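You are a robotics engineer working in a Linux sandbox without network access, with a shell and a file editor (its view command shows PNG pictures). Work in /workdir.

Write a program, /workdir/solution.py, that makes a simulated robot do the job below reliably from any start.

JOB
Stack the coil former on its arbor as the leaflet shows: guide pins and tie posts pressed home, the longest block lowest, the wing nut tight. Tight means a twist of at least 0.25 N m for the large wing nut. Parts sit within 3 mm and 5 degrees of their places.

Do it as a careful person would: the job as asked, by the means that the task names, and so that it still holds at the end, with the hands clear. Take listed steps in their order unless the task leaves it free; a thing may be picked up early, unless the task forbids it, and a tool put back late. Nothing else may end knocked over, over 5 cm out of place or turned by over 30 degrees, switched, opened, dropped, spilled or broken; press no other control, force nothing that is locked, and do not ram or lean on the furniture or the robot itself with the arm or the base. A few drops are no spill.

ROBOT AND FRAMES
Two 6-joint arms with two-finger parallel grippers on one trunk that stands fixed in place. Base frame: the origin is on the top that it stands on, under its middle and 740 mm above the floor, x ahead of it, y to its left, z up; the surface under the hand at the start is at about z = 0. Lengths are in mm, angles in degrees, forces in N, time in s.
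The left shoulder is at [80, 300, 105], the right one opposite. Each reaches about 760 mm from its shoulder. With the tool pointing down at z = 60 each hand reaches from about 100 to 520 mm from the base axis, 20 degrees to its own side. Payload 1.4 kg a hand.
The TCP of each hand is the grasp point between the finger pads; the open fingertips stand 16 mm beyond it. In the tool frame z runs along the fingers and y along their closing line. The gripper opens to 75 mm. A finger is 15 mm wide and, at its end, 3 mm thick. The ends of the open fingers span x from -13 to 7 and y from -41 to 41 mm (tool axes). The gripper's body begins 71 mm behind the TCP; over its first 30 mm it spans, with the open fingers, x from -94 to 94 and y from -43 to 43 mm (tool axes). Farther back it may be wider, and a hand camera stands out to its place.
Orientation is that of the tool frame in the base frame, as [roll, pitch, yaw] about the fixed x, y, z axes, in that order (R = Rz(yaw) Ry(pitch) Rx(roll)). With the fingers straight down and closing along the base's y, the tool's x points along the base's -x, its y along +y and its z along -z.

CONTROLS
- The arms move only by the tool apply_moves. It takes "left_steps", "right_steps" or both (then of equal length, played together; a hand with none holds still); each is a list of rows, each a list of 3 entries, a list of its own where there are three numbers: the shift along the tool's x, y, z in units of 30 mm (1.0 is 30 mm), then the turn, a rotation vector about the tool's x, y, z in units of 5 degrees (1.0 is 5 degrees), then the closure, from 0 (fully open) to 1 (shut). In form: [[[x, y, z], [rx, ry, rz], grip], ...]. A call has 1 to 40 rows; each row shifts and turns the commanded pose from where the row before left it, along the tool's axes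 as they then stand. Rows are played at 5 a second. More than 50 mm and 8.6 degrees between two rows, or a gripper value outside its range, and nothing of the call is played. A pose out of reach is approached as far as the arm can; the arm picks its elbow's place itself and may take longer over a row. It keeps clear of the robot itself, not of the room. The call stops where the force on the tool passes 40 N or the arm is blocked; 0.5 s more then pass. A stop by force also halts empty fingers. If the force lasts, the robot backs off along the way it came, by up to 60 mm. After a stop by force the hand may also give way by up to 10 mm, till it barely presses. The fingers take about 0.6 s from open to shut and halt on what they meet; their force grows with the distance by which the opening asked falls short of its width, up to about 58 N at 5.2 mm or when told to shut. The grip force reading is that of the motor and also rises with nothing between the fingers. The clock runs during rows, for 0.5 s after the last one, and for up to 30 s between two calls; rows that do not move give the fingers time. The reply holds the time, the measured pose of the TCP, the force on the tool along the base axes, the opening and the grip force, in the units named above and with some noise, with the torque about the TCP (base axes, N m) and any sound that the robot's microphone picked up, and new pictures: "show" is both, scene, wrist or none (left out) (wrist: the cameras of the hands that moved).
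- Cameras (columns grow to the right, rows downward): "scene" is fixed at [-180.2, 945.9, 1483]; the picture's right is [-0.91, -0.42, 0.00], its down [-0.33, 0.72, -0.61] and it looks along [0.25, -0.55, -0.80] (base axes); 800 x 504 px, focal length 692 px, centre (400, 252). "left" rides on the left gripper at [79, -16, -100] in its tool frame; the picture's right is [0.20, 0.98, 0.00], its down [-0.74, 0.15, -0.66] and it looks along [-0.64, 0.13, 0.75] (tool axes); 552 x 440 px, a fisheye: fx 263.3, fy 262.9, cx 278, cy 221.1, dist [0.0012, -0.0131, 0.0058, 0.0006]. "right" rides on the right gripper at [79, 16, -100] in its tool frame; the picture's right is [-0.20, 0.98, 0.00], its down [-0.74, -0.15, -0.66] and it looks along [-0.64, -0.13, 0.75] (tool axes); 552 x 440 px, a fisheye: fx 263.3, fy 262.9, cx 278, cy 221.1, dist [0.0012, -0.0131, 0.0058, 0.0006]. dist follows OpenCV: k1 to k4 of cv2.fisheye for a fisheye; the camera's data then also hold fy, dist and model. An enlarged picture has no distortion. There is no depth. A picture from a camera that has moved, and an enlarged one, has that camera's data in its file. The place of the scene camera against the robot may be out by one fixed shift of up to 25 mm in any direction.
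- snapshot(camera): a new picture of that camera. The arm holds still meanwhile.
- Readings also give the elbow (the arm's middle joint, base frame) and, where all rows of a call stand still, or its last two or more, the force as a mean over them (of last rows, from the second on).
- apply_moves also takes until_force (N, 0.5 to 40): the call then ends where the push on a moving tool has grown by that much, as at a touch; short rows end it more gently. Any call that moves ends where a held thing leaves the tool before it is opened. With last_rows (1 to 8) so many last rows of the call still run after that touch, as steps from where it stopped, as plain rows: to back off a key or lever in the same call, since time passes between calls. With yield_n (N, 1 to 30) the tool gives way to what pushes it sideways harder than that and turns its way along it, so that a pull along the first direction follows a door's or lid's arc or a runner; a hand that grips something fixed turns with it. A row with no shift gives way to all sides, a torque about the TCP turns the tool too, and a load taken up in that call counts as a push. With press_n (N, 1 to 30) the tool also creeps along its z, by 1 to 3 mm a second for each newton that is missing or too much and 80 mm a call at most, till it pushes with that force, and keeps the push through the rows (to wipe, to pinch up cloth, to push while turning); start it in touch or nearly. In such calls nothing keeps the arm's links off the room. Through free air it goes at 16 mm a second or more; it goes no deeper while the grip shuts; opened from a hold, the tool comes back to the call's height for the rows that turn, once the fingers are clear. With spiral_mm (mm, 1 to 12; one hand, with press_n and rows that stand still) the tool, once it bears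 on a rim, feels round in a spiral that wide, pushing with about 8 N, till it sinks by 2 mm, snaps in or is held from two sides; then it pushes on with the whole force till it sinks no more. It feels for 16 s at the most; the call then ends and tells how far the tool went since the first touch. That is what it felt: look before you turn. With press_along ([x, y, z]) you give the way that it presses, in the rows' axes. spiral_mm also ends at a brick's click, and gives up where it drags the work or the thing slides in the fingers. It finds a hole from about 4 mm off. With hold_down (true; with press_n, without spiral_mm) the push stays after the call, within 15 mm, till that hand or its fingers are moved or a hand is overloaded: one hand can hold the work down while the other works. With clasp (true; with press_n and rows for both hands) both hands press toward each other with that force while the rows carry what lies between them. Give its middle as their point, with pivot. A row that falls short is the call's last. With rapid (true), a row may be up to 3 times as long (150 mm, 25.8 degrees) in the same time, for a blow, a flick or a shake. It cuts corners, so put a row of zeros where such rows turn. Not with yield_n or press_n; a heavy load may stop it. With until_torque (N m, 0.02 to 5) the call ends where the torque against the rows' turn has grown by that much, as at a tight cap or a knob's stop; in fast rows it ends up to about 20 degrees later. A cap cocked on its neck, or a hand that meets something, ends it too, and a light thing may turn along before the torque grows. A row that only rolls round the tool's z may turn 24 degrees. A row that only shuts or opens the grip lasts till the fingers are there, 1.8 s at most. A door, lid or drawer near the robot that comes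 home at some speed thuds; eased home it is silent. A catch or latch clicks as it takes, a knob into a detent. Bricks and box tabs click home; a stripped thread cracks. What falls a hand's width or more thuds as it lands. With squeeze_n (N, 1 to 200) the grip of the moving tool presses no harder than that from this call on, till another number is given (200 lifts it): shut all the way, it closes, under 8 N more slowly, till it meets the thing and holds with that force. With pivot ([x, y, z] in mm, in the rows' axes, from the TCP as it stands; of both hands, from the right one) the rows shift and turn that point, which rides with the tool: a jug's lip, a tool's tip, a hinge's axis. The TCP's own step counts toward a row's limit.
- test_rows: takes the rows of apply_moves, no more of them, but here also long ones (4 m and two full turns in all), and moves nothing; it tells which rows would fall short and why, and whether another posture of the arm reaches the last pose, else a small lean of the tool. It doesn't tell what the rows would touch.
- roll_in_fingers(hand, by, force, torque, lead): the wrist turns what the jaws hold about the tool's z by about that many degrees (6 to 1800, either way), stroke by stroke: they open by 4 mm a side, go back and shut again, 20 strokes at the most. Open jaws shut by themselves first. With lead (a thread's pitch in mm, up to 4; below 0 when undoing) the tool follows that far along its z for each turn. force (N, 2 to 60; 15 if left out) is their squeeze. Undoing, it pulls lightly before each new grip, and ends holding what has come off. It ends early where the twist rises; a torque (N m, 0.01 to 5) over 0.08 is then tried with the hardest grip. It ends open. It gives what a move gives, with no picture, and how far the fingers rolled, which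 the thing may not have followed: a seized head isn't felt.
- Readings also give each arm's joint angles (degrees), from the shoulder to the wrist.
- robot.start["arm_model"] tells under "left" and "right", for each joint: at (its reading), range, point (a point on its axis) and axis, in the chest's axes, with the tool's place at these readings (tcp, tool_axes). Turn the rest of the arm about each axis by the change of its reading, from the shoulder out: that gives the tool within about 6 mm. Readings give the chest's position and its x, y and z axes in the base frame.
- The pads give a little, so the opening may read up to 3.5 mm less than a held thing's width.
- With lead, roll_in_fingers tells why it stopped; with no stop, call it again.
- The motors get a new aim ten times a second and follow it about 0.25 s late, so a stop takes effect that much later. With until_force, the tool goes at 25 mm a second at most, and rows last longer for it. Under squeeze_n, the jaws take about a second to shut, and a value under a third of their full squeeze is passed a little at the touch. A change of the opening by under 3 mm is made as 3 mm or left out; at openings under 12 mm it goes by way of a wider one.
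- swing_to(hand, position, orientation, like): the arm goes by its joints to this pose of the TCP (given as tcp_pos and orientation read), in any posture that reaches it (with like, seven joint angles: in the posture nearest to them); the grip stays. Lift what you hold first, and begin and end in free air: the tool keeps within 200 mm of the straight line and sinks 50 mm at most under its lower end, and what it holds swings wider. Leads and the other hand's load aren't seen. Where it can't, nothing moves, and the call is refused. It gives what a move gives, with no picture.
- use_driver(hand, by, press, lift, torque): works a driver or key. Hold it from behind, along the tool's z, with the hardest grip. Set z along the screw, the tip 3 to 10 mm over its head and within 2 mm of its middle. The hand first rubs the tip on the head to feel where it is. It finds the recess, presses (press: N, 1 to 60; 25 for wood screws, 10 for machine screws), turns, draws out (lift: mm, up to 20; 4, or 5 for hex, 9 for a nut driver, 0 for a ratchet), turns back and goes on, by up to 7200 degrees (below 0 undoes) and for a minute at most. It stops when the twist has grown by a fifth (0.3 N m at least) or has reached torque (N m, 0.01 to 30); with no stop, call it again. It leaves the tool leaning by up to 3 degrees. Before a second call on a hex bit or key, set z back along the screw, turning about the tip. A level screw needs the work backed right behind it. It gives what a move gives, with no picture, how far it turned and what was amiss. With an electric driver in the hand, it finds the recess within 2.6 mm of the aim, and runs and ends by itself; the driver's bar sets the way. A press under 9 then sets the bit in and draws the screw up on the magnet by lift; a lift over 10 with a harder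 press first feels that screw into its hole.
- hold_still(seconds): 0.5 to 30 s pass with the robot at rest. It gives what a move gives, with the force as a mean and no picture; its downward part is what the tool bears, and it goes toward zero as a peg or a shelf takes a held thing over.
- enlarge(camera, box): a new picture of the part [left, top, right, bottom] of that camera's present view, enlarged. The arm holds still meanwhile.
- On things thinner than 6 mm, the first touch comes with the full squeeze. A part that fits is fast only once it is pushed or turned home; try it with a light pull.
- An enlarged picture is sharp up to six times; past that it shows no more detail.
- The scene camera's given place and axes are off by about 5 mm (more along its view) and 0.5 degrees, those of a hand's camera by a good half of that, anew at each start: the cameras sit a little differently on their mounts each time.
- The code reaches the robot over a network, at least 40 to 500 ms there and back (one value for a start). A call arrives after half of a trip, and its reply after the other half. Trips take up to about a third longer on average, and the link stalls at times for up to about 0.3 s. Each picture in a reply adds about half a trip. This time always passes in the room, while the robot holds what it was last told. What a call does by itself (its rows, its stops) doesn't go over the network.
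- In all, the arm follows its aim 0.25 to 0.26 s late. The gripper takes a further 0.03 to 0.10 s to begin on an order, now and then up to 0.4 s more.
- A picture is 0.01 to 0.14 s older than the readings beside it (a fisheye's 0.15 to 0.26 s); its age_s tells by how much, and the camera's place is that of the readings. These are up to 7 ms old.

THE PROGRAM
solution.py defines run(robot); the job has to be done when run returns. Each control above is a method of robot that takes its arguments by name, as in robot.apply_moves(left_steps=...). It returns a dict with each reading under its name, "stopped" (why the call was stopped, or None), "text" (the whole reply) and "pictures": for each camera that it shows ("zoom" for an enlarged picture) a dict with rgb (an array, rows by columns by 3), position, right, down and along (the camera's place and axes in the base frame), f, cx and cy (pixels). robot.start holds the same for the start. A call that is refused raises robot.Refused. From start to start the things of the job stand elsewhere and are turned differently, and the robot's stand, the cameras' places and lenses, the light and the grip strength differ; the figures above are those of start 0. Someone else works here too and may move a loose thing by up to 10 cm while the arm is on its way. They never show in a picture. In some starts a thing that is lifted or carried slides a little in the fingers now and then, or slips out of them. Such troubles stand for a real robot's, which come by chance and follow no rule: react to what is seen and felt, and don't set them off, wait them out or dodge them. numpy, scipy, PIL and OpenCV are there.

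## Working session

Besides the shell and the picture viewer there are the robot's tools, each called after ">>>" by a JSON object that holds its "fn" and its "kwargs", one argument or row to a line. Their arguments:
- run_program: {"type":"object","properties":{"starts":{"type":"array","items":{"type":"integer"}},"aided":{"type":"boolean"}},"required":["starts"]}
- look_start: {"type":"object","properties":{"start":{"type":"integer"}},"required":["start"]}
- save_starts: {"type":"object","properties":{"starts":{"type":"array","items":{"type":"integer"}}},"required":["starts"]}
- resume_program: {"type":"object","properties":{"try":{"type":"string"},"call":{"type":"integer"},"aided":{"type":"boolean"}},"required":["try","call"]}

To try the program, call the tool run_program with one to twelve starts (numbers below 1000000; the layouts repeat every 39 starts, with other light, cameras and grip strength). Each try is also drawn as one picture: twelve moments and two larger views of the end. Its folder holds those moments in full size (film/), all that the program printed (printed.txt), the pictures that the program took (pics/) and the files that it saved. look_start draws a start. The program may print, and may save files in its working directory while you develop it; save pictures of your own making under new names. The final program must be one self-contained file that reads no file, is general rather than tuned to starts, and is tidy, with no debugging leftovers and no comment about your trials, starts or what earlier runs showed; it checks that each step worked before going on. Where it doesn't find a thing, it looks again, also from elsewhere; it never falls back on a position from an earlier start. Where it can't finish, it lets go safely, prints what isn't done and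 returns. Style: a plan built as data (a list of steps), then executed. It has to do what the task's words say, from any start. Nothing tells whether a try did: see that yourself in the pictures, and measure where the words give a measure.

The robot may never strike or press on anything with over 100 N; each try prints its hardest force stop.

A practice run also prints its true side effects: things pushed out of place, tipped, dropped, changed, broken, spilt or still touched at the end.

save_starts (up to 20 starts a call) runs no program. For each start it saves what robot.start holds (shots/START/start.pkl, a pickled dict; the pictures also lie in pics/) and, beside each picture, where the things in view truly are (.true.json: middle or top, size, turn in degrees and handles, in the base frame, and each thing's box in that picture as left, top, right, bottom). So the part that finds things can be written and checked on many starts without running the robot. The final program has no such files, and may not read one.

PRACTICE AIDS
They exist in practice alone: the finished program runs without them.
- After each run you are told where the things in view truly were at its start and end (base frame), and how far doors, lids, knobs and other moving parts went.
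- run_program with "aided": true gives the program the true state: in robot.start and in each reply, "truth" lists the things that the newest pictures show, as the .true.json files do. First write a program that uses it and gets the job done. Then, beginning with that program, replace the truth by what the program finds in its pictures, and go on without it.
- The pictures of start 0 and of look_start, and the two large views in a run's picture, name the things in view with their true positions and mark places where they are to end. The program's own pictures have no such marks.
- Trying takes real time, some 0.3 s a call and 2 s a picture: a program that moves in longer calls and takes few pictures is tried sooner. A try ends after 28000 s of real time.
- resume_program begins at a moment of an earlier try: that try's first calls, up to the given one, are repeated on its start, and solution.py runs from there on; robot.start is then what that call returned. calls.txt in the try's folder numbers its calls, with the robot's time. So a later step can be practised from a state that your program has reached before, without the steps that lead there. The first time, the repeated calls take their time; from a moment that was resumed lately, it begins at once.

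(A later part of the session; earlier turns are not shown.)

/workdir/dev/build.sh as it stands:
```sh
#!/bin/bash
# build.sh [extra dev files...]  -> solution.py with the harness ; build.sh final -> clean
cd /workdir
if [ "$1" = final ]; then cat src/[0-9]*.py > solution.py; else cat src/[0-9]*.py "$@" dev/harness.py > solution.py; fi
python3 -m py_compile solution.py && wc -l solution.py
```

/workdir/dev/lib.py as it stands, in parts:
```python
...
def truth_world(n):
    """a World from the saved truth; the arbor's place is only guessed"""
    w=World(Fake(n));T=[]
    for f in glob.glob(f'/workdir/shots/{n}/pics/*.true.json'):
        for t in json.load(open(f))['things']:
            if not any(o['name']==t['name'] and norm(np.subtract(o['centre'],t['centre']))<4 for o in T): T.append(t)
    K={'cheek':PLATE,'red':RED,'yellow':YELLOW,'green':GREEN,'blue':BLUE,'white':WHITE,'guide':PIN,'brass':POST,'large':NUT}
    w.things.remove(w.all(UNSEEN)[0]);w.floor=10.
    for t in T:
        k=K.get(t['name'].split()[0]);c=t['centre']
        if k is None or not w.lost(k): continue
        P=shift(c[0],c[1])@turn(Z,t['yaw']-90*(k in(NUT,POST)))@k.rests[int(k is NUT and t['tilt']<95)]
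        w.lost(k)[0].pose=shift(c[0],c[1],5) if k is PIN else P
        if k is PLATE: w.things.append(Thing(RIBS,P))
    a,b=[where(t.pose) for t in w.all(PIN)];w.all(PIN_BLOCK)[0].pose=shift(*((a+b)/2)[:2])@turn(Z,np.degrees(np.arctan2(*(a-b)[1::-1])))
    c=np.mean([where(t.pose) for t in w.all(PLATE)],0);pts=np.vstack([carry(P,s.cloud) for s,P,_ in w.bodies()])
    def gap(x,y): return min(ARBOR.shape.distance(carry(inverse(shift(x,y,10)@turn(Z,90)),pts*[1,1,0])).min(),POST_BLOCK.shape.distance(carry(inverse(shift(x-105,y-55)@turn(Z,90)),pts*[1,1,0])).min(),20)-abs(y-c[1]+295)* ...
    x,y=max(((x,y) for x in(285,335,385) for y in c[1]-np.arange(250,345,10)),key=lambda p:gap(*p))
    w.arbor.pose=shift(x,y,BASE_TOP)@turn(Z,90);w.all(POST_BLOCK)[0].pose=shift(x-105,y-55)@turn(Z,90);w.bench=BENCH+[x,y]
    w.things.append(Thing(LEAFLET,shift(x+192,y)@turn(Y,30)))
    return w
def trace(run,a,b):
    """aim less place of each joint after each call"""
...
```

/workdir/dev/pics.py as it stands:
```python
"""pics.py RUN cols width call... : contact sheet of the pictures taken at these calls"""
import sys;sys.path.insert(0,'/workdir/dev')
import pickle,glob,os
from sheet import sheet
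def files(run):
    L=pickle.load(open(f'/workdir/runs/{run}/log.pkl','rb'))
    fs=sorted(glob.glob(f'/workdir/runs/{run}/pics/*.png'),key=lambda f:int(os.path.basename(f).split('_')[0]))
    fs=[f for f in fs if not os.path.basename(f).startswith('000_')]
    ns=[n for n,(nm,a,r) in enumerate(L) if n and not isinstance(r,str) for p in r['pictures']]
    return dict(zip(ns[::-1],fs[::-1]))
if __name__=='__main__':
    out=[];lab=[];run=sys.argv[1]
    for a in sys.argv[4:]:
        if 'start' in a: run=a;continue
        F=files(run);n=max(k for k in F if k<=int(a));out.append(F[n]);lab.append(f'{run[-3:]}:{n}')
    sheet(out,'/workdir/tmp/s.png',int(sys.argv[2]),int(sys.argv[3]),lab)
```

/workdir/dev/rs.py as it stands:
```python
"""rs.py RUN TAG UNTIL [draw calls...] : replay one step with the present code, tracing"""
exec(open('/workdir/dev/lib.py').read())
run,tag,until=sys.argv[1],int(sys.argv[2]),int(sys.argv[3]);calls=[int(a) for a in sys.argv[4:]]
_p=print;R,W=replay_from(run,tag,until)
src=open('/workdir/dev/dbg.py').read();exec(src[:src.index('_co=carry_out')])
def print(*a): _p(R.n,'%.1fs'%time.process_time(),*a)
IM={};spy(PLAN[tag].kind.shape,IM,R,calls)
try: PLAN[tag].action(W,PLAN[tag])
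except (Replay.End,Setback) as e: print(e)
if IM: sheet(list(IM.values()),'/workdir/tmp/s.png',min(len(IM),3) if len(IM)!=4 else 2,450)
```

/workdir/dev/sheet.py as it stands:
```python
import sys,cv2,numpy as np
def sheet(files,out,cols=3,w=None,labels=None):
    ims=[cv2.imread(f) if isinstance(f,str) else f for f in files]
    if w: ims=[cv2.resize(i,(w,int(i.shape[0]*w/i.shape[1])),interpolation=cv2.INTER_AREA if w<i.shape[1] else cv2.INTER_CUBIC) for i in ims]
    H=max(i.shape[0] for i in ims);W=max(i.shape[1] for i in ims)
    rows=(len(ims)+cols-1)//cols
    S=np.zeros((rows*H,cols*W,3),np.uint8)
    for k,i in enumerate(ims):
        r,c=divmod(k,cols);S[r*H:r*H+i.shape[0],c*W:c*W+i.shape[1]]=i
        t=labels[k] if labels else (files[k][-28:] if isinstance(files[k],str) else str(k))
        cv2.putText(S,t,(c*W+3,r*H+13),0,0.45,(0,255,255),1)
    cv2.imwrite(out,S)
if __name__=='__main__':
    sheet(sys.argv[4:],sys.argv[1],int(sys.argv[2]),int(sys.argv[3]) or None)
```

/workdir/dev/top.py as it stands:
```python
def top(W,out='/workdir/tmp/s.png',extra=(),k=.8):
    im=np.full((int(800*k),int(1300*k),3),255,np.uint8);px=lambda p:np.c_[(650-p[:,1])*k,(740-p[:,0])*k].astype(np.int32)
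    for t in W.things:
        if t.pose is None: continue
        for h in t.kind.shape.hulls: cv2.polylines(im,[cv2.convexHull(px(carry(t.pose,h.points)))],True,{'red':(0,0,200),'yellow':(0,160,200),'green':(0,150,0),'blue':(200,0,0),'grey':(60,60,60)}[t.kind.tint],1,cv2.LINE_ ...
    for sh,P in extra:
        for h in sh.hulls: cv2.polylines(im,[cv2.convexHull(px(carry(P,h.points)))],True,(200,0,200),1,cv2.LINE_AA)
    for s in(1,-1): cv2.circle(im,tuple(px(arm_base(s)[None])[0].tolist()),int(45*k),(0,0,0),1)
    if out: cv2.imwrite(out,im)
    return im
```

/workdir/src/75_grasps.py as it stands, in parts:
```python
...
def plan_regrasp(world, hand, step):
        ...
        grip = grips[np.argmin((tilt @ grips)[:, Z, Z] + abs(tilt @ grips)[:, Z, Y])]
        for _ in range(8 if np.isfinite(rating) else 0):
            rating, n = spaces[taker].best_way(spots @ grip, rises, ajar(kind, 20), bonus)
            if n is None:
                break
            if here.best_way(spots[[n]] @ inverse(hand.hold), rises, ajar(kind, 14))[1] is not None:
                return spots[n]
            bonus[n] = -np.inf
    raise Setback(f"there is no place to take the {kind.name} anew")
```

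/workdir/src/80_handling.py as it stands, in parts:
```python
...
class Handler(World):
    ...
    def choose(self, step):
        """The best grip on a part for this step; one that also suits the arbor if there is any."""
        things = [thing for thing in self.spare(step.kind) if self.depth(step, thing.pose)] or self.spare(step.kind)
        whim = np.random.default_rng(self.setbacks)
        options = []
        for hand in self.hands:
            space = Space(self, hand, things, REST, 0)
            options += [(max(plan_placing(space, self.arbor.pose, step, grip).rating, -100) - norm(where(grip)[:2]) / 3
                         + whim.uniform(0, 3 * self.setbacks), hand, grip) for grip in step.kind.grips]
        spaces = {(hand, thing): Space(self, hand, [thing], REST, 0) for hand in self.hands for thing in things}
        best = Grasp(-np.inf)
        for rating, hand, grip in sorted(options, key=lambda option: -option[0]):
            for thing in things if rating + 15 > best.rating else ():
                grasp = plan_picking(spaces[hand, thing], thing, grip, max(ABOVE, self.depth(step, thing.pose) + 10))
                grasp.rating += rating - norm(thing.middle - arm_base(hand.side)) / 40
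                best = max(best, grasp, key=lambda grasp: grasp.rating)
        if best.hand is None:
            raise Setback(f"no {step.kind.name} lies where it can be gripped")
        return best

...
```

```bash
cd /workdir; sed -i 's/w=World(Fake(n));T=\[\]/w=Builder(Fake(n));T=[]/' dev/lib.py
export OMP_NUM_THREADS=1; timeout 570 python3 dev/pl.py $(seq 0 2 38) > tmp/a.txt & timeout 570 python3 dev/pl.py $(seq 1 2 38) > tmp/b.txt; wait; cat tmp/a.txt tmp/b.txt | sort -n | sed 's/lies where it can be gripped/!/g; s/there is no place to take/noplace/g' | cut -c1-200
```

```text
0: r12 l6 l4 r14 l8 r18 l8 r21 l6 [9 no blue block !] l5 l-4 l3 *r12 [14 no tie post !] r12 turn r350 (22s)
1: r15 r9 l4 r10 l7 r15 l8 *r19 l6 r18 *r6 r-10 *r5 r11 l2 [15 no wing nut !] turn r350 (22s)
2: r10 l7 l5 r17 l8 l4 l9 r21 l7 r17 l7 l2 l3 r17 *l13 r-14 turn l280 (23s)
3: r13 r7 r-2 r8 r1 *r17 r0 r8 r0 r15 r-1 r0 l-8 r-10 l-20 *r15 turn r340 (19s)
4: r14 r8 l4 r13 l8 r13 l9 r22 l7 r23 l6 r-9 l3 r16 l12 l5 turn r350 (22s)
5: r12 r5 l3 r14 l8 r16 l8 *l20 l6 r18 l5 r-3 l2 r13 l6 r-14 turn r350 (22s)
6: r13 r7 l5 r15 l7 r5 l8 r20 l8 r1 *r8 r0 *r7 r12 l-15 l7 turn r350 (24s)
7: r13 r7 l5 r12 l9 r21 l9 r14 l7 r18 l7 r2 *r8 r13 *l12 r6 turn r340 (23s)
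8: r12 r6 r-6 r9 r-3 r6 r-4 r8 *r-5 r12 *r5 r-6 *r5 r-2 *l16 r17 turn r340 (20s)
9: r13 r7 r-6 r15 r-4 r7 r-3 [7 no green block !] *r2 r16 *r2 *r-1 *r3 r9 [14 no tie post !] l20 turn r340 (19s)
10: r15 l10 l5 r12 l8 l20 l8 r16 l7 r17 l6 *l2 l2 r9 [14 no tie post !] *r6 turn l280 (24s)
11: r14 r8 l5 r16 l9 r-1 l9 l14 l6 r17 l6 r5 l2 r9 l-22 r14 turn l270 (18s)
12: r15 l9 l5 r16 l7 r17 l7 *l20 l7 r16 l4 r4 *r5 r5 l6 *l19 turn l270 (24s)
14: r15 l9 l4 r8 l8 r17 l8 r17 l6 l4 l6 r1 l2 r0 *l15 l13 turn l280 (23s)
16: r13 r7 l4 r4 l8 r20 l9 r18 l6 l13 l6 r4 l3 [13 no tie post !] [14 no tie post !] l16 turn r350 (22s)
18: r15 r8 l5 r3 l9 l19 l8 [7 no green block !] l7 *l18 l7 r1 *l6 r19 [14 no tie post !] r15 turn l270 (19s)
20: r13 r7 l3 r11 l6 l18 l7 r20 l6 r17 l5 r5 l2 *r14 *l13 [15 no wing nut !] turn l270 (24s)
22: r13 r7 l2 r12 r4 r18 l3 r-10 r2 r17 l1 r-6 *r2 *r17 *l16 r10 turn r340 (24s)
24: r12 l9 l-7 *l13 l-4 *l2 l-4 l10 l-5 l6 l-5 *l-7 l-10 *r7 [14 no tie post !] l9 turn l290 (15s)
26 FileNotFoundError(2, 'No such file or directory')
28: r14 r8 l6 r14 l8 l19 l8 r20 l7 l13 *l7 r0 *r5 r13 *l13 l-1 turn r350 (24s)
30: r13 l7 l6 r8 l8 r10 l9 *r20 l9 r11 *l6 r3 *r7 r-12 l8 l12 turn r0 (26s)
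32: r15 l10 l4 r16 l8 r20 l10 r16 l9 *l21 *l8 l1 *r7 r15 *l14 r0 turn l270 (27s)
34: r15 r9 l4 r12 l8 r-10 l8 r16 l8 r14 l7 r-3 l4 r-12 *l13 l11 turn l270 (21s)
36: r15 r9 l5 r13 l8 r22 l9 r18 l9 r22 l8 [11 no white block !] l4 r11 *l13 r13 turn r350 (24s)
38: r9 l10 l4 r8 l7 r8 l6 r12 l6 r15 l4 r-1 l1 r-5 l-5 l14 turn l280 (20s)Traceback (most recent call last):
  File "/workdir/dev/pl.py", line 10, in test
    g=W.choose(st);h=g.hand;h.held,h.hold=g.thing,inverse(g.grip)
  File "/workdir/src/80_handling.py", line 38, in choose
    raise Setback(f"no {step.kind.name} lies where it can be gripped")
Setback: no blue block lies where it can be gripped

During handling of the above exception, another exception occurred:

Traceback (most recent call last):
  File "/workdir/dev/pl.py", line 25, in <module>
    test(W,a)
    ~~~~^^^^^
  File "/workdir/dev/pl.py", line 15, in test
    except Setback as e: s+=f' [{k} {e}]';thing=W.spare(st.kind)[0]
                                                ~~~~~~~~~~~~~~~~^^^
IndexError: list index out of range
```

```bash
cd /workdir; printf '\nPLAN=PLAN[:3]\n' > tmp/cut.py; dev/build.sh dev/dbg.py tmp/cut.py
```

```text
1933 solution.py
```

>>> {"fn": "run_program", "kwargs": {
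  "starts": [156,157,158,159,160,161,162,163,164,165,166,167]
}}

```text
start 156: the program ran to its end; ended at 336 s after 194 calls; force stops 0; side effects: none; picture: runs/022_start156/film.png
truly, at the start (base frame, mm): cheek plate middle [330.0, 330.0, 17.0], turned 9.0 degrees; red former block middle [500.0, -321.0, 6.0], turned -45.0 degrees; cheek plate middle [344.0, 243.0, 17.0], turned 9.0 degrees; yellow former block middle [350.0, -195.0, 6.0], turned 139.0 degrees; cheek plate middle [358.0, 157.0, 17.0], turned 9.0 degrees; green former block middle [273.0, -390.0, 6.0], turned 107.0 degrees; cheek plate middle [469.0, 352.0, 17.0], turned 9.0 degrees; blue former block middle [503.0, -69.0, 6.0], turned -173.0 degrees; cheek plate middle [482.0, 265.0, 17.0], turned 9.0 degrees; white former block middle [189.0, -198.0, 6.0], turned 64.0 degrees; cheek plate middle [496.0, 179.0, 17.0], turned 9.0 degrees; guide pin middle [469.0, -185.0, 59.0], turned -63.0 degrees; guide pin middle [514.0, -162.0, 59.0], turned -63.0 degrees; brass tie post middle [446.0, 25.0, 7.0], turned 109.0 degrees; brass tie post middle [135.0, 141.0, 7.0], turned 133.0 degrees; large wing nut middle [196.0, -28.0, 11.0], turned -147.0 degrees
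truly, at the end (base frame, mm): cheek plate middle [330.0, 330.0, 17.0], turned 9.0 degrees; red former block middle [500.0, -321.0, 6.0], turned -45.0 degrees; cheek plate middle [385.0, -35.0, 51.0], turned -90.0 degrees; yellow former block middle [350.0, -195.0, 6.0], turned 139.0 degrees; cheek plate middle [358.0, 157.0, 17.0], turned 9.0 degrees; green former block middle [273.0, -390.0, 6.0], turned 107.0 degrees; cheek plate middle [469.0, 352.0, 17.0], turned 9.0 degrees; blue former block middle [503.0, -69.0, 6.0], turned -173.0 degrees; cheek plate middle [482.0, 265.0, 17.0], turned 9.0 degrees; white former block middle [189.0, -198.0, 6.0], turned 64.0 degrees; cheek plate middle [496.0, 179.0, 17.0], turned 9.0 degrees; guide pin middle [385.0, -55.0, 92.0], turned -46.0 degrees; guide pin middle [385.0, -15.0, 92.0], turned -133.0 degrees; brass tie post middle [446.0, 25.0, 7.0], turned 109.0 degrees; brass tie post middle [135.0, 141.0, 7.0], turned 133.0 degrees; ribbed plate rest middle [413.0, 254.0, 7.0], turned -81.0 degrees
192 329s   seated 0.98 [ 0.3  0.  -0.1 -0.3  0.   0.2] | wall 711 cpu 56

start 157: the program ran to its end; ended at 318 s after 169 calls; force stops 0; side effects: none; picture: runs/022_start157/film.png
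truly, at the start (base frame, mm): cheek plate middle [292.0, 361.0, 17.0], turned -16.0 degrees; red former block middle [396.0, -403.0, 6.0], turned -94.0 degrees; cheek plate middle [269.0, 277.0, 17.0], turned -16.0 degrees; yellow former block middle [505.0, -294.0, 6.0], turned -68.0 degrees; cheek plate middle [245.0, 192.0, 17.0], turned -16.0 degrees; green former block middle [453.0, -175.0, 6.0], turned 133.0 degrees; cheek plate middle [427.0, 323.0, 17.0], turned -16.0 degrees; blue former block middle [298.0, -450.0, 6.0], turned 56.0 degrees; cheek plate middle [404.0, 239.0, 17.0], turned -16.0 degrees; white former block middle [257.0, -217.0, 6.0], turned 20.0 degrees; cheek plate middle [380.0, 154.0, 17.0], turned -16.0 degrees; guide pin middle [332.0, -260.0, 59.0], turned -98.0 degrees; guide pin middle [382.0, -267.0, 59.0], turned -98.0 degrees; brass tie post middle [530.0, 98.0, 7.0], turned -171.0 degrees; brass tie post middle [244.0, -14.0, 7.0], turned 4.0 degrees; large wing nut middle [501.0, -10.0, 11.0], turned -96.0 degrees
truly, at the end (base frame, mm): cheek plate middle [385.0, -35.0, 51.0], turned -90.0 degrees; red former block middle [396.0, -403.0, 6.0], turned -94.0 degrees; cheek plate middle [269.0, 277.0, 17.0], turned -16.0 degrees; yellow former block middle [505.0, -294.0, 6.0], turned -68.0 degrees; cheek plate middle [245.0, 192.0, 17.0], turned -16.0 degrees; green former block middle [453.0, -175.0, 6.0], turned 133.0 degrees; cheek plate middle [427.0, 323.0, 17.0], turned -16.0 degrees; blue former block middle [298.0, -450.0, 6.0], turned 56.0 degrees; cheek plate middle [404.0, 239.0, 17.0], turned -16.0 degrees; white former block middle [257.0, -217.0, 6.0], turned 20.0 degrees; cheek plate middle [380.0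, 154.0, 17.0], turned -16.0 degrees; guide pin middle [385.0, -55.0, 92.0], turned -46.0 degrees; guide pin middle [385.0, -15.0, 92.0], turned -151.0 degrees; brass tie post middle [530.0, 98.0, 7.0], turned -171.0 degrees; brass tie post middle [244.0, -14.0, 7.0], turned 4.0 degrees; large wing nut middle [501.0, -10.0, 11.0], turned -96.0 degrees
167 310s   seated 0.92 [-0.3  0.3 -0.2  0.2 -0.   0.3] | wall 614 cpu 48

start 158: the program ran to its end; ended at 364 s after 210 calls; force stops 0; side effects: none; picture: runs/022_start158/film.png
truly, at the start (base frame, mm): cheek plate middle [288.0, 420.0, 17.0], turned 21.0 degrees; red former block middle [128.0, -102.0, 6.0], turned -137.0 degrees; cheek plate middle [319.0, 338.0, 17.0], turned 21.0 degrees; yellow former block middle [464.0, 103.0, 6.0], turned -104.0 degrees; cheek plate middle [351.0, 256.0, 17.0], turned 21.0 degrees; green former block middle [274.0, -394.0, 6.0], turned 49.0 degrees; cheek plate middle [418.0, 471.0, 17.0], turned 21.0 degrees; blue former block middle [440.0, -247.0, 6.0], turned -152.0 degrees; cheek plate middle [450.0, 389.0, 17.0], turned 21.0 degrees; white former block middle [164.0, 56.0, 6.0], turned -13.0 degrees; cheek plate middle [482.0, 307.0, 17.0], turned 21.0 degrees; guide pin middle [476.0, -67.0, 59.0], turned -122.0 degrees; guide pin middle [518.0, -93.0, 59.0], turned -122.0 degrees; brass tie post middle [269.0, -119.0, 7.0], turned 27.0 degrees; brass tie post middle [154.0, -194.0, 7.0], turned -98.0 degrees; large wing nut middle [463.0, 4.0, 11.0], turned 13.0 degrees
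truly, at the end (base frame, mm): cheek plate middle [385.0, 65.0, 51.0], turned -90.0 degrees; red former block middle [128.0, -102.0, 6.0], turned -137.0 degrees; cheek plate middle [319.0, 338.0, 17.0], turned 21.0 degrees; yellow former block middle [464.0, 103.0, 6.0], turned -104.0 degrees; cheek plate middle [351.0, 256.0, 17.0], turned 21.0 degrees; green former block middle [274.0, -394.0, 6.0], turned 49.0 degrees; cheek plate middle [418.0, 471.0, 17.0], turned 21.0 degrees; blue former block middle [440.0, -247.0, 6.0], turned -152.0 degrees; cheek plate middle [450.0, 389.0, 17.0], turned 21.0 degrees; white former block middle [164.0, 56.0, 6.0], turned -13.0 degrees; cheek plate middle [482.0, 307.0, 17.0], turned 21.0 degrees; guide pin middle [385.0, 45.0, 92.0], turned -75.0 degrees; guide pin middle [385.0, 85.0, 92.0], turned -165.0 degrees; brass tie post middle [269.0, -119.0, 7.0], turned 27.0 degrees; brass tie post middle [154.0, -194.0, 7.0], turned -98.0 degrees; large wing nut middle [463.0, 4.0, 11.0], turned 13.0 degrees
208 355s   seated 0.96 [ 0.3 -0.  -0.2 -0.2  0.1  0. ] | wall 720 cpu 55

start 159: the program ran to its end; ended at 359 s after 168 calls; force stops 0; side effects: none; picture: runs/022_start159/film.png
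truly, at the start (base frame, mm): cheek plate middle [245.0, 207.0, 17.0], turned 13.0 degrees; red former block middle [448.0, -602.0, 6.0], turned 96.0 degrees; cheek plate middle [265.0, 122.0, 17.0], turned 13.0 degrees; yellow former block middle [488.0, -194.0, 6.0], turned -28.0 degrees; cheek plate middle [285.0, 36.0, 17.0], turned 13.0 degrees; green former block middle [599.0, -527.0, 6.0], turned 117.0 degrees; cheek plate middle [381.0, 239.0, 17.0], turned 13.0 degrees; blue former block middle [334.0, -429.0, 6.0], turned -142.0 degrees; cheek plate middle [401.0, 154.0, 17.0], turned 13.0 degrees; white former block middle [293.0, -288.0, 6.0], turned -121.0 degrees; cheek plate middle [421.0, 69.0, 17.0], turned 13.0 degrees; guide pin middle [445.0, -298.0, 59.0], turned -91.0 degrees; guide pin middle [495.0, -299.0, 59.0], turned -91.0 degrees; brass tie post middle [235.0, -48.0, 7.0], turned 168.0 degrees; brass tie post middle [509.0, -360.0, 7.0], turned -160.0 degrees; large wing nut middle [209.0, -366.0, 11.0], turned -91.0 degrees
truly, at the end (base frame, mm): cheek plate middle [245.0, 207.0, 17.0], turned 13.0 degrees; red former block middle [448.0, -602.0, 6.0], turned 96.0 degrees; cheek plate middle [265.0, 122.0, 17.0], turned 13.0 degrees; yellow former block middle [488.0, -194.0, 6.0], turned -28.0 degrees; cheek plate middle [385.0, -135.0, 51.0], turned 90.0 degrees; green former block middle [599.0, -527.0, 6.0], turned 117.0 degrees; cheek plate middle [381.0, 239.0, 17.0], turned 13.0 degrees; blue former block middle [334.0, -429.0, 6.0], turned -142.0 degrees; cheek plate middle [401.0, 154.0, 17.0], turned 13.0 degrees; white former block middle [293.0, -288.0, 6.0], turned -121.0 degrees; cheek plate middle [421.0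, 69.0, 17.0], turned 13.0 degrees; guide pin middle [385.0, -155.0, 92.0], turned -32.0 degrees; guide pin middle [385.0, -115.0, 92.0], turned -150.0 degrees; brass tie post middle [235.0, -48.0, 7.0], turned 168.0 degrees; brass tie post middle [509.0, -360.0, 7.0], turned -160.0 degrees; large wing nut middle [209.0, -366.0, 11.0], turned -91.0 degrees
166 350s   seated 0.96 [ 0.4 -0.2 -0.2  0.1  0.1 -0.4] | wall 659 cpu 64

start 160: the program ran to its end; ended at 319 s after 158 calls; force stops 0; side effects: none; picture: runs/022_start160/film.png
truly, at the start (base frame, mm): cheek plate middle [305.0, 269.0, 17.0], turned -3.0 degrees; red former block middle [500.0, -518.0, 6.0], turned -169.0 degrees; cheek plate middle [300.0, 182.0, 17.0], turned -3.0 degrees; yellow former block middle [162.0, -1.0, 6.0], turned -19.0 degrees; cheek plate middle [295.0, 94.0, 17.0], turned -3.0 degrees; green former block middle [259.0, -324.0, 6.0], turned -107.0 degrees; cheek plate middle [445.0, 261.0, 17.0], turned -3.0 degrees; cheek plate middle [440.0, 174.0, 17.0], turned -3.0 degrees; white former block middle [331.0, -209.0, 6.0], turned -14.0 degrees; cheek plate middle [434.0, 86.0, 17.0], turned -3.0 degrees; guide pin middle [398.0, -294.0, 59.0], turned -75.0 degrees; guide pin middle [446.0, -286.0, 59.0], turned -82.0 degrees; brass tie post middle [136.0, 113.0, 7.0], turned 93.0 degrees; brass tie post middle [152.0, -94.0, 7.0], turned -76.0 degrees; large wing nut middle [419.0, -3.0, 11.0], turned -154.0 degrees; pin block middle [422.0, -290.0, 15.0], turned -83.0 degrees
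truly, at the end (base frame, mm): cheek plate middle [305.0, 269.0, 17.0], turned -3.0 degrees; red former block middle [500.0, -518.0, 6.0], turned -169.0 degrees; cheek plate middle [335.0, -85.0, 51.0], turned -90.0 degrees; yellow former block middle [162.0, -1.0, 6.0], turned -19.0 degrees; cheek plate middle [295.0, 94.0, 17.0], turned -3.0 degrees; green former block middle [259.0, -324.0, 6.0], turned -107.0 degrees; cheek plate middle [445.0, 261.0, 17.0], turned -3.0 degrees; blue former block middle [157.0, -433.0, 6.0], turned -114.0 degrees; cheek plate middle [440.0, 174.0, 17.0], turned -3.0 degrees; white former block middle [331.0, -209.0, 6.0], turned -14.0 degrees; cheek plate middle [434.0, 86.0, 17.0], turned -3.0 degrees; guide pin middle [335.0, -105.0, 92.0], turned -80.0 degrees; guide pin middle [335.0, -65.0, 92.0], turned -30.0 degrees; brass tie post middle [136.0, 113.0, 7.0], turned 93.0 degrees; brass tie post middle [152.0, -94.0, 7.0], turned -76.0 degrees; large wing nut middle [419.0, -3.0, 11.0], turned -154.0 degrees
156 311s   seated 0.88 [-0.6  0.3 -0.5 -0.2 -0.4  0. ] | wall 614 cpu 43

start 161: the program ran to its end; ended at 350 s after 191 calls; force stops 0; side effects: none; picture: runs/022_start161/film.png
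truly, at the start (base frame, mm): cheek plate middle [358.0, 349.0, 17.0], turned 2.0 degrees; red former block middle [468.0, -448.0, 6.0], turned -163.0 degrees; cheek plate middle [360.0, 261.0, 17.0], turned 2.0 degrees; yellow former block middle [265.0, -236.0, 6.0], turned 174.0 degrees; cheek plate middle [363.0, 174.0, 17.0], turned 2.0 degrees; green former block middle [229.0, -349.0, 6.0], turned 13.0 degrees; cheek plate middle [498.0, 353.0, 17.0], turned 2.0 degrees; blue former block middle [406.0, -280.0, 6.0], turned 15.0 degrees; cheek plate middle [500.0, 265.0, 17.0], turned 2.0 degrees; white former block middle [628.0, -323.0, 6.0], turned -162.0 degrees; cheek plate middle [503.0, 178.0, 17.0], turned 2.0 degrees; guide pin middle [480.0, -217.0, 59.0], turned -90.0 degrees; guide pin middle [530.0, -217.0, 59.0], turned -90.0 degrees; brass tie post middle [132.0, -9.0, 7.0], turned -3.0 degrees; brass tie post middle [150.0, 40.0, 7.0], turned -123.0 degrees; large wing nut middle [464.0, -139.0, 11.0], turned 117.0 degrees
truly, at the end (base frame, mm): cheek plate middle [358.0, 349.0, 17.0], turned 2.0 degrees; red former block middle [468.0, -448.0, 6.0], turned -163.0 degrees; cheek plate middle [385.0, -35.0, 51.0], turned -90.0 degrees; yellow former block middle [265.0, -236.0, 6.0], turned 174.0 degrees; cheek plate middle [363.0, 174.0, 17.0], turned 2.0 degrees; green former block middle [229.0, -349.0, 6.0], turned 13.0 degrees; cheek plate middle [498.0, 353.0, 17.0], turned 2.0 degrees; blue former block middle [406.0, -280.0, 6.0], turned 15.0 degrees; cheek plate middle [500.0, 265.0, 17.0], turned 2.0 degrees; white former block middle [628.0, -323.0, 6.0], turned -162.0 degrees; cheek plate middle [503.0, 178.0, 17.0],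 turned 2.0 degrees; guide pin middle [385.0, -55.0, 92.0], turned -61.0 degrees; guide pin middle [385.0, -15.0, 92.0], turned -121.0 degrees; brass tie post middle [132.0, -9.0, 7.0], turned -3.0 degrees; brass tie post middle [150.0, 40.0, 7.0], turned -123.0 degrees; large wing nut middle [464.0, -144.0, 11.0], turned 120.0 degrees
189 342s   seated 0.98 [ 0.3 -0.2 -0.2 -0.2  0.   0.1] | wall 676 cpu 49

start 162: the program ran to its end; ended at 328 s after 180 calls; force stops 0; side effects: none; picture: runs/022_start162/film.png
truly, at the start (base frame, mm): cheek plate middle [300.0, 331.0, 17.0], turned -26.0 degrees; red former block middle [347.0, -501.0, 6.0], turned -126.0 degrees; cheek plate middle [261.0, 252.0, 17.0], turned -26.0 degrees; yellow former block middle [241.0, -273.0, 6.0], turned 19.0 degrees; cheek plate middle [222.0, 173.0, 17.0], turned -26.0 degrees; green former block middle [194.0, -545.0, 6.0], turned 76.0 degrees; cheek plate middle [425.0, 269.0, 17.0], turned -26.0 degrees; blue former block middle [219.0, -428.0, 6.0], turned -35.0 degrees; cheek plate middle [386.0, 190.0, 17.0], turned -26.0 degrees; white former block middle [492.0, -381.0, 6.0], turned -173.0 degrees; cheek plate middle [347.0, 111.0, 17.0], turned -26.0 degrees; guide pin middle [415.0, -305.0, 59.0], turned -80.0 degrees; guide pin middle [464.0, -296.0, 59.0], turned -80.0 degrees; brass tie post middle [410.0, -66.0, 7.0], turned 178.0 degrees; brass tie post middle [226.0, -12.0, 7.0], turned -133.0 degrees; large wing nut middle [458.0, 0.0, 11.0], turned -173.0 degrees
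truly, at the end (base frame, mm): cheek plate middle [335.0, -85.0, 51.0], turned -90.0 degrees; red former block middle [347.0, -501.0, 6.0], turned -126.0 degrees; cheek plate middle [261.0, 252.0, 17.0], turned -26.0 degrees; yellow former block middle [241.0, -273.0, 6.0], turned 19.0 degrees; cheek plate middle [222.0, 173.0, 17.0], turned -26.0 degrees; green former block middle [194.0, -545.0, 6.0], turned 76.0 degrees; cheek plate middle [425.0, 269.0, 17.0], turned -26.0 degrees; blue former block middle [219.0, -428.0, 6.0], turned -35.0 degrees; cheek plate middle [386.0, 190.0, 17.0], turned -26.0 degrees; white former block middle [492.0, -381.0, 6.0], turned -173.0 degrees; cheek plate middle [347.0, 111.0, 17.0], turned -26.0 degrees; guide pin middle [335.0, -105.0, 92.0], turned -59.0 degrees; guide pin middle [335.0, -65.0, 92.0], turned -134.0 degrees; brass tie post middle [410.0, -66.0, 7.0], turned 178.0 degrees; brass tie post middle [226.0, -12.0, 7.0], turned -133.0 degrees; large wing nut middle [458.0, 0.0, 11.0], turned -173.0 degrees
178 321s   seated 0.96 [ 0.3 -0.2 -0.2  0.2 -0.   0.2] | wall 652 cpu 47

start 163: the program ran to its end; ended at 231 s after 99 calls; force stops 0; side effects: none; picture: runs/022_start163/film.png
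truly, at the start (base frame, mm): cheek plate middle [223.0, 259.0, 17.0], turned 10.0 degrees; red former block middle [496.0, -431.0, 6.0], turned 107.0 degrees; cheek plate middle [239.0, 173.0, 17.0], turned 10.0 degrees; yellow former block middle [176.0, -229.0, 6.0], turned 130.0 degrees; cheek plate middle [255.0, 87.0, 17.0], turned 10.0 degrees; green former block middle [151.0, -376.0, 6.0], turned -37.0 degrees; cheek plate middle [361.0, 285.0, 17.0], turned 10.0 degrees; blue former block middle [236.0, -527.0, 6.0], turned 39.0 degrees; cheek plate middle [377.0, 198.0, 17.0], turned 10.0 degrees; white former block middle [350.0, -438.0, 6.0], turned -43.0 degrees; cheek plate middle [392.0, 112.0, 17.0], turned 10.0 degrees; guide pin middle [433.0, -220.0, 59.0], turned -113.0 degrees; guide pin middle [478.0, -240.0, 59.0], turned -113.0 degrees; brass tie post middle [363.0, -306.0, 7.0], turned 180.0 degrees; brass tie post middle [231.0, -20.0, 7.0], turned 25.0 degrees; large wing nut middle [471.0, -145.0, 11.0], turned -38.0 degrees
truly, at the end (base frame, mm): cheek plate middle [223.0, 259.0, 17.0], turned 10.0 degrees; red former block middle [496.0, -431.0, 6.0], turned 107.0 degrees; cheek plate middle [239.0, 173.0, 17.0], turned 10.0 degrees; yellow former block middle [176.0, -229.0, 6.0], turned 130.0 degrees; cheek plate middle [255.0, 87.0, 17.0], turned 10.0 degrees; green former block middle [151.0, -376.0, 6.0], turned -37.0 degrees; cheek plate middle [361.0, 285.0, 17.0], turned 10.0 degrees; blue former block middle [236.0, -527.0, 6.0], turned 39.0 degrees; cheek plate middle [377.0, 198.0, 17.0], turned 10.0 degrees; white former block middle [350.0, -438.0, 6.0], turned -43.0 degrees; cheek plate middle [392.0, 112.0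, 17.0], turned 10.0 degrees; guide pin middle [304.0, -96.0, 3.0], turned 3.0 degrees; guide pin middle [482.0, -241.0, 59.0], turned -113.0 degrees; brass tie post middle [363.0, -306.0, 7.0], turned 180.0 degrees; brass tie post middle [231.0, -20.0, 7.0], turned 25.0 degrees; large wing nut middle [471.0, -145.0, 11.0], turned -38.0 degrees
CRASH
 ~~~~~~~~~~~~~^~~~~~~
ValueError: matmul: Input operand 1 does not have enough dimensions (has 0, gufunc core with signature (n?,k),(k,m?)->(n?,m?) requires 1)
 | wall 383 cpu 35

start 164: the program ran to its end; ended at 316 s after 166 calls; force stops 0; side effects: none; picture: runs/022_start164/film.png
truly, at the start (base frame, mm): cheek plate middle [338.0, 223.0, 17.0], turned 2.0 degrees; red former block middle [276.0, -422.0, 6.0], turned 145.0 degrees; cheek plate middle [341.0, 135.0, 17.0], turned 2.0 degrees; yellow former block middle [262.0, -305.0, 6.0], turned 163.0 degrees; cheek plate middle [343.0, 47.0, 17.0], turned 2.0 degrees; green former block middle [517.0, -368.0, 6.0], turned 159.0 degrees; cheek plate middle [478.0, 227.0, 17.0], turned 2.0 degrees; blue former block middle [318.0, -530.0, 6.0], turned -33.0 degrees; cheek plate middle [481.0, 139.0, 17.0], turned 2.0 degrees; white former block middle [434.0, -460.0, 6.0], turned 22.0 degrees; cheek plate middle [483.0, 52.0, 17.0], turned 2.0 degrees; guide pin middle [468.0, -270.0, 59.0], turned -89.0 degrees; guide pin middle [518.0, -269.0, 59.0], turned -89.0 degrees; brass tie post middle [477.0, -40.0, 7.0], turned 27.0 degrees; brass tie post middle [261.0, -53.0, 7.0], turned 29.0 degrees; large wing nut middle [193.0, -80.0, 11.0], turned -24.0 degrees
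truly, at the end (base frame, mm): cheek plate middle [338.0, 223.0, 17.0], turned 2.0 degrees; red former block middle [276.0, -422.0, 6.0], turned 145.0 degrees; cheek plate middle [341.0, 135.0, 17.0], turned 2.0 degrees; yellow former block middle [262.0, -305.0, 6.0], turned 163.0 degrees; cheek plate middle [385.0, -135.0, 51.0], turned 90.0 degrees; green former block middle [517.0, -368.0, 6.0], turned 159.0 degrees; cheek plate middle [478.0, 227.0, 17.0], turned 2.0 degrees; blue former block middle [318.0, -530.0, 6.0], turned -33.0 degrees; cheek plate middle [481.0, 139.0, 17.0], turned 2.0 degrees; white former block middle [434.0, -460.0, 6.0], turned 22.0 degrees; cheek plate middle [483.0, 52.0, 17.0], turned 2.0 degrees; guide pin middle [385.0, -155.0, 92.0], turned -45.0 degrees; guide pin middle [385.0, -115.0, 92.0], turned -150.0 degrees; brass tie post middle [477.0, -40.0, 7.0], turned 27.0 degrees; brass tie post middle [261.0, -53.0, 7.0], turned 29.0 degrees; large wing nut middle [193.0, -80.0, 11.0], turned -24.0 degrees
164 307s   seated 0.97 [ 0.3 -0.3 -0.1  0.1  0.1  0.1] | wall 583 cpu 51

start 165: the program ran to its end; ended at 339 s after 167 calls; force stops 0; side effects: none; picture: runs/022_start165/film.png
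truly, at the start (base frame, mm): cheek plate middle [340.0, 221.0, 17.0], turned 4.0 degrees; red former block middle [279.0, -330.0, 6.0], turned 69.0 degrees; cheek plate middle [347.0, 133.0, 17.0], turned 4.0 degrees; yellow former block middle [442.0, -609.0, 6.0], turned 38.0 degrees; cheek plate middle [353.0, 46.0, 17.0], turned 4.0 degrees; green former block middle [457.0, -113.0, 6.0], turned -76.0 degrees; cheek plate middle [480.0, 231.0, 17.0], turned 4.0 degrees; blue former block middle [173.0, -159.0, 6.0], turned 105.0 degrees; cheek plate middle [486.0, 144.0, 17.0], turned 4.0 degrees; white former block middle [475.0, -254.0, 6.0], turned 126.0 degrees; cheek plate middle [493.0, 56.0, 17.0], turned 4.0 degrees; guide pin middle [433.0, -346.0, 59.0], turned -79.0 degrees; guide pin middle [482.0, -337.0, 59.0], turned -79.0 degrees; brass tie post middle [335.0, -187.0, 7.0], turned 84.0 degrees; brass tie post middle [330.0, -414.0, 7.0], turned 158.0 degrees; large wing nut middle [183.0, 118.0, 11.0], turned 140.0 degrees
truly, at the end (base frame, mm): cheek plate middle [340.0, 221.0, 17.0], turned 4.0 degrees; red former block middle [279.0, -330.0, 6.0], turned 69.0 degrees; cheek plate middle [347.0, 133.0, 17.0], turned 4.0 degrees; yellow former block middle [442.0, -609.0, 6.0], turned 38.0 degrees; cheek plate middle [385.0, -135.0, 51.0], turned 90.0 degrees; green former block middle [457.0, -113.0, 6.0], turned -76.0 degrees; cheek plate middle [480.0, 231.0, 17.0], turned 4.0 degrees; blue former block middle [173.0, -159.0, 6.0], turned 105.0 degrees; cheek plate middle [486.0, 144.0, 17.0], turned 4.0 degrees; white former block middle [475.0, -254.0, 6.0], turned 126.0 degrees; cheek plate middle [493.0, 56.0, 17.0], turned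 4.0 degrees; guide pin middle [385.0, -155.0, 92.0], turned -45.0 degrees; guide pin middle [385.0, -115.0, 92.0], turned -120.0 degrees; brass tie post middle [335.0, -187.0, 7.0], turned 84.0 degrees; brass tie post middle [330.0, -414.0, 7.0], turned 158.0 degrees; large wing nut middle [183.0, 118.0, 11.0], turned 140.0 degrees
165 329s   seated 0.95 [-0.3  0.  -0.2  0.1  0.1 -0.1] | wall 637 cpu 44

start 166: the program ran to its end; ended at 439 s after 203 calls; force stops 0; side effects: none; picture: runs/022_start166/film.png
truly, at the start (base frame, mm): cheek plate middle [340.0, 479.0, 17.0], turned -24.0 degrees; red former block middle [586.0, -325.0, 6.0], turned 129.0 degrees; cheek plate middle [304.0, 399.0, 17.0], turned -24.0 degrees; yellow former block middle [289.0, 139.0, 6.0], turned -132.0 degrees; cheek plate middle [268.0, 319.0, 17.0], turned -24.0 degrees; green former block middle [449.0, -123.0, 6.0], turned 28.0 degrees; cheek plate middle [468.0, 422.0, 17.0], turned -24.0 degrees; blue former block middle [265.0, -300.0, 6.0], turned 85.0 degrees; cheek plate middle [432.0, 342.0, 17.0], turned -24.0 degrees; white former block middle [256.0, -194.0, 6.0], turned 42.0 degrees; cheek plate middle [396.0, 262.0, 17.0], turned -24.0 degrees; guide pin middle [305.0, -112.0, 59.0], turned -90.0 degrees; guide pin middle [355.0, -111.0, 59.0], turned -90.0 degrees; brass tie post middle [321.0, -8.0, 7.0], turned -122.0 degrees; brass tie post middle [212.0, -330.0, 7.0], turned 84.0 degrees; large wing nut middle [482.0, 12.0, 11.0], turned 13.0 degrees
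truly, at the end (base frame, mm): cheek plate middle [385.0, 65.0, 51.0], turned -90.0 degrees; red former block middle [586.0, -325.0, 6.0], turned 129.0 degrees; cheek plate middle [304.0, 399.0, 17.0], turned -24.0 degrees; yellow former block middle [289.0, 139.0, 6.0], turned -132.0 degrees; cheek plate middle [268.0, 319.0, 17.0], turned -24.0 degrees; green former block middle [449.0, -123.0, 6.0], turned 28.0 degrees; cheek plate middle [468.0, 422.0, 17.0], turned -24.0 degrees; blue former block middle [265.0, -300.0, 6.0], turned 85.0 degrees; cheek plate middle [432.0, 342.0, 17.0], turned -24.0 degrees; white former block middle [256.0, -194.0, 6.0], turned 42.0 degrees; cheek plate middle [396.0, 262.0, 17.0], turned -24.0 degrees; guide pin middle [385.0, 45.0, 92.0], turned -47.0 degrees; guide pin middle [385.0, 85.0, 92.0], turned -137.0 degrees; brass tie post middle [321.0, -8.0, 7.0], turned -122.0 degrees; brass tie post middle [212.0, -330.0, 7.0], turned 84.0 degrees; large wing nut middle [482.0, 12.0, 11.0], turned 13.0 degrees
201 429s   seated 0.91 [ 0.3  0.2 -0.1  0.4  0.2  0.4] | wall 785 cpu 74

start 167: the program ran to its end; ended at 362 s after 177 calls; force stops 0; side effects: none; picture: runs/022_start167/film.png
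truly, at the start (base frame, mm): cheek plate middle [325.0, 369.0, 17.0], turned -10.0 degrees; red former block middle [429.0, -365.0, 6.0], turned 92.0 degrees; cheek plate middle [309.0, 282.0, 17.0], turned -10.0 degrees; yellow former block middle [475.0, -62.0, 6.0], turned 59.0 degrees; cheek plate middle [294.0, 196.0, 17.0], turned -10.0 degrees; green former block middle [483.0, 60.0, 6.0], turned -77.0 degrees; cheek plate middle [463.0, 343.0, 17.0], turned -10.0 degrees; blue former block middle [443.0, -470.0, 6.0], turned -15.0 degrees; cheek plate middle [447.0, 257.0, 17.0], turned -10.0 degrees; white former block middle [266.0, -295.0, 6.0], turned -81.0 degrees; cheek plate middle [431.0, 171.0, 17.0], turned -10.0 degrees; guide pin middle [364.0, -149.0, 59.0], turned -102.0 degrees; guide pin middle [413.0, -160.0, 59.0], turned -102.0 degrees; brass tie post middle [189.0, 49.0, 7.0], turned -10.0 degrees; brass tie post middle [349.0, -221.0, 7.0], turned 179.0 degrees; large wing nut middle [233.0, -149.0, 11.0], turned 61.0 degrees
truly, at the end (base frame, mm): cheek plate middle [385.0, 15.0, 51.0], turned -90.0 degrees; red former block middle [429.0, -365.0, 6.0], turned 92.0 degrees; cheek plate middle [309.0, 282.0, 17.0], turned -10.0 degrees; yellow former block middle [475.0, -62.0, 6.0], turned 59.0 degrees; cheek plate middle [294.0, 196.0, 17.0], turned -10.0 degrees; green former block middle [483.0, 60.0, 6.0], turned -77.0 degrees; cheek plate middle [463.0, 343.0, 17.0], turned -10.0 degrees; blue former block middle [443.0, -470.0, 6.0], turned -15.0 degrees; cheek plate middle [447.0, 257.0, 17.0], turned -10.0 degrees; white former block middle [266.0, -295.0, 6.0], turned -81.0 degrees; cheek plate middle [431.0, 171.0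, 17.0], turned -10.0 degrees; guide pin middle [385.0, -5.0, 92.0], turned -45.0 degrees; guide pin middle [385.0, 35.0, 92.0], turned -121.0 degrees; brass tie post middle [189.0, 49.0, 7.0], turned -10.0 degrees; brass tie post middle [349.0, -221.0, 7.0], turned 179.0 degrees; large wing nut middle [233.0, -149.0, 11.0], turned 61.0 degrees
175 353s   seated 0.95 [-0.1  0.1 -0.2 -0.2  0.  -0. ] | wall 658 cpu 49
```

```bash
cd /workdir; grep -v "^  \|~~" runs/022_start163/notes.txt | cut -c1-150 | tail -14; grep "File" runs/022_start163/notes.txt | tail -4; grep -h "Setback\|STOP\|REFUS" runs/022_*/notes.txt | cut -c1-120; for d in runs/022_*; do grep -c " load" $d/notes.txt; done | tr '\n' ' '
```

```text
71 172s placing 12 low -10.0
76 183s   load 0.77 [ 3.4 -0.3  4.5  0.3 -1.5 -0.2] w 5.1 at [-5.6 -1.  20.9 -0.5  2.  -0.2] F -1.58
80 189s   load 0.81 [ 0.2  0.1  0.  -0.  -0.4 -0.1] w 5.1 at [-3.1  0.   5.  -0.   0.8  0. ] F 0.27
83 193s   load 0.83 [ 0.4 -0.9 -0.4  0.4 -0.   0.2] w 5.1 at [-2.4  0.4 -4.8 -0.1  0.5 -0.8] F 1.24
91 208s   seated 0.06 [  0.   0. -10.   0.   0.  -0.]
91 208s Setback: the guide pin does not show on the arbor.
99 229s Traceback (most recent call last):
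<run_path>.Setback: the guide pin does not show on the arbor

During handling of the above exception, another exception occurred:

Traceback (most recent call last):
ValueError: matmul: Input operand 1 does not have enough dimensions (has 0, gufunc core with signature (n?,k),(k,m?)->(n?,m?) requires 1)

  File "solution.py", line 1755, in recover
  File "solution.py", line 1734, in inspect_seat
  File "solution.py", line 1672, in is_home
  File "solution.py", line 1881, in _sight_seated
115 221s Setback: the guide pin lies otherwise than it did.
91 208s Setback: the guide pin does not show on the arbor.
    raise Setback(f"the {kind.name} does not show on the arbor")
<run_path>.Setback: the guide pin does not show on the arbor
93 188s Setback: the guide pin lies otherwise than it did.
122 285s Setback: the guide pin lies otherwise than it did.
23 15 28 14 15 20 19 4 16 18 20 19 
```

```bash
cd /workdir; python3 -c "
exec(open('dev/lib.py').read());trace('022_start163',81,91)" | cut -c1-150; python3 dev/pics.py 022_start163 4 300 82 83 90 91
```

```text
81 r 7 q [ 20.7  -7.4 117.1  27.3  60.3 -28.7] lag [ 0.1  0.8  0.5 -0.6  0.4  0.1] z 147.5 F [-0. -1.  1.] w 5.1 
84 r 4 q [ 20.7  -7.5 117.2  27.2  60.3 -28.6] lag [ 0.1  0.9  0.5 -0.6  0.3 -0.1] z 147.5 F [ 0. -1.  2.] w 5.1 
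85 r 7 q [ 20.6  -7.4 117.2  27.4  60.4 -28.7] lag [-0.1  2.1  2.2  5.3  1.1 -0.7] z 146.0 F [-0.  0.  8.] w 5.1 
86 r 6 q [ 20.7  -7.4 117.5  27.8  60.6 -28.7] lag [-0.1  3.9  3.9 10.4  2.8 -0.6] z 143.7 F [ 0. -1. 14.] w 5.1 
87 r 6 q [ 20.5  -6.8 117.7  28.   60.5 -28.8] lag [ 0.   4.7  5.3 14.8  4.4 -0.2] z 138.0 F [-0.  0. 19.] w 5.1 
88 r 13 q [ 20.6  -7.4 117.1  27.3  60.  -29.1] lag [-0.   0.4  0.4  0.1 -0.3 -0.5] z 147.6 F [-1. -0.  2.] w 5.1 
89 r 4 q [ 20.6  -7.5 117.2  27.2  60.1 -29.1] lag [-0.1  0.5  0.3  0.2 -0.5 -0.6] z 147.7 F [-1. -0. -0.] w 17.9 
```

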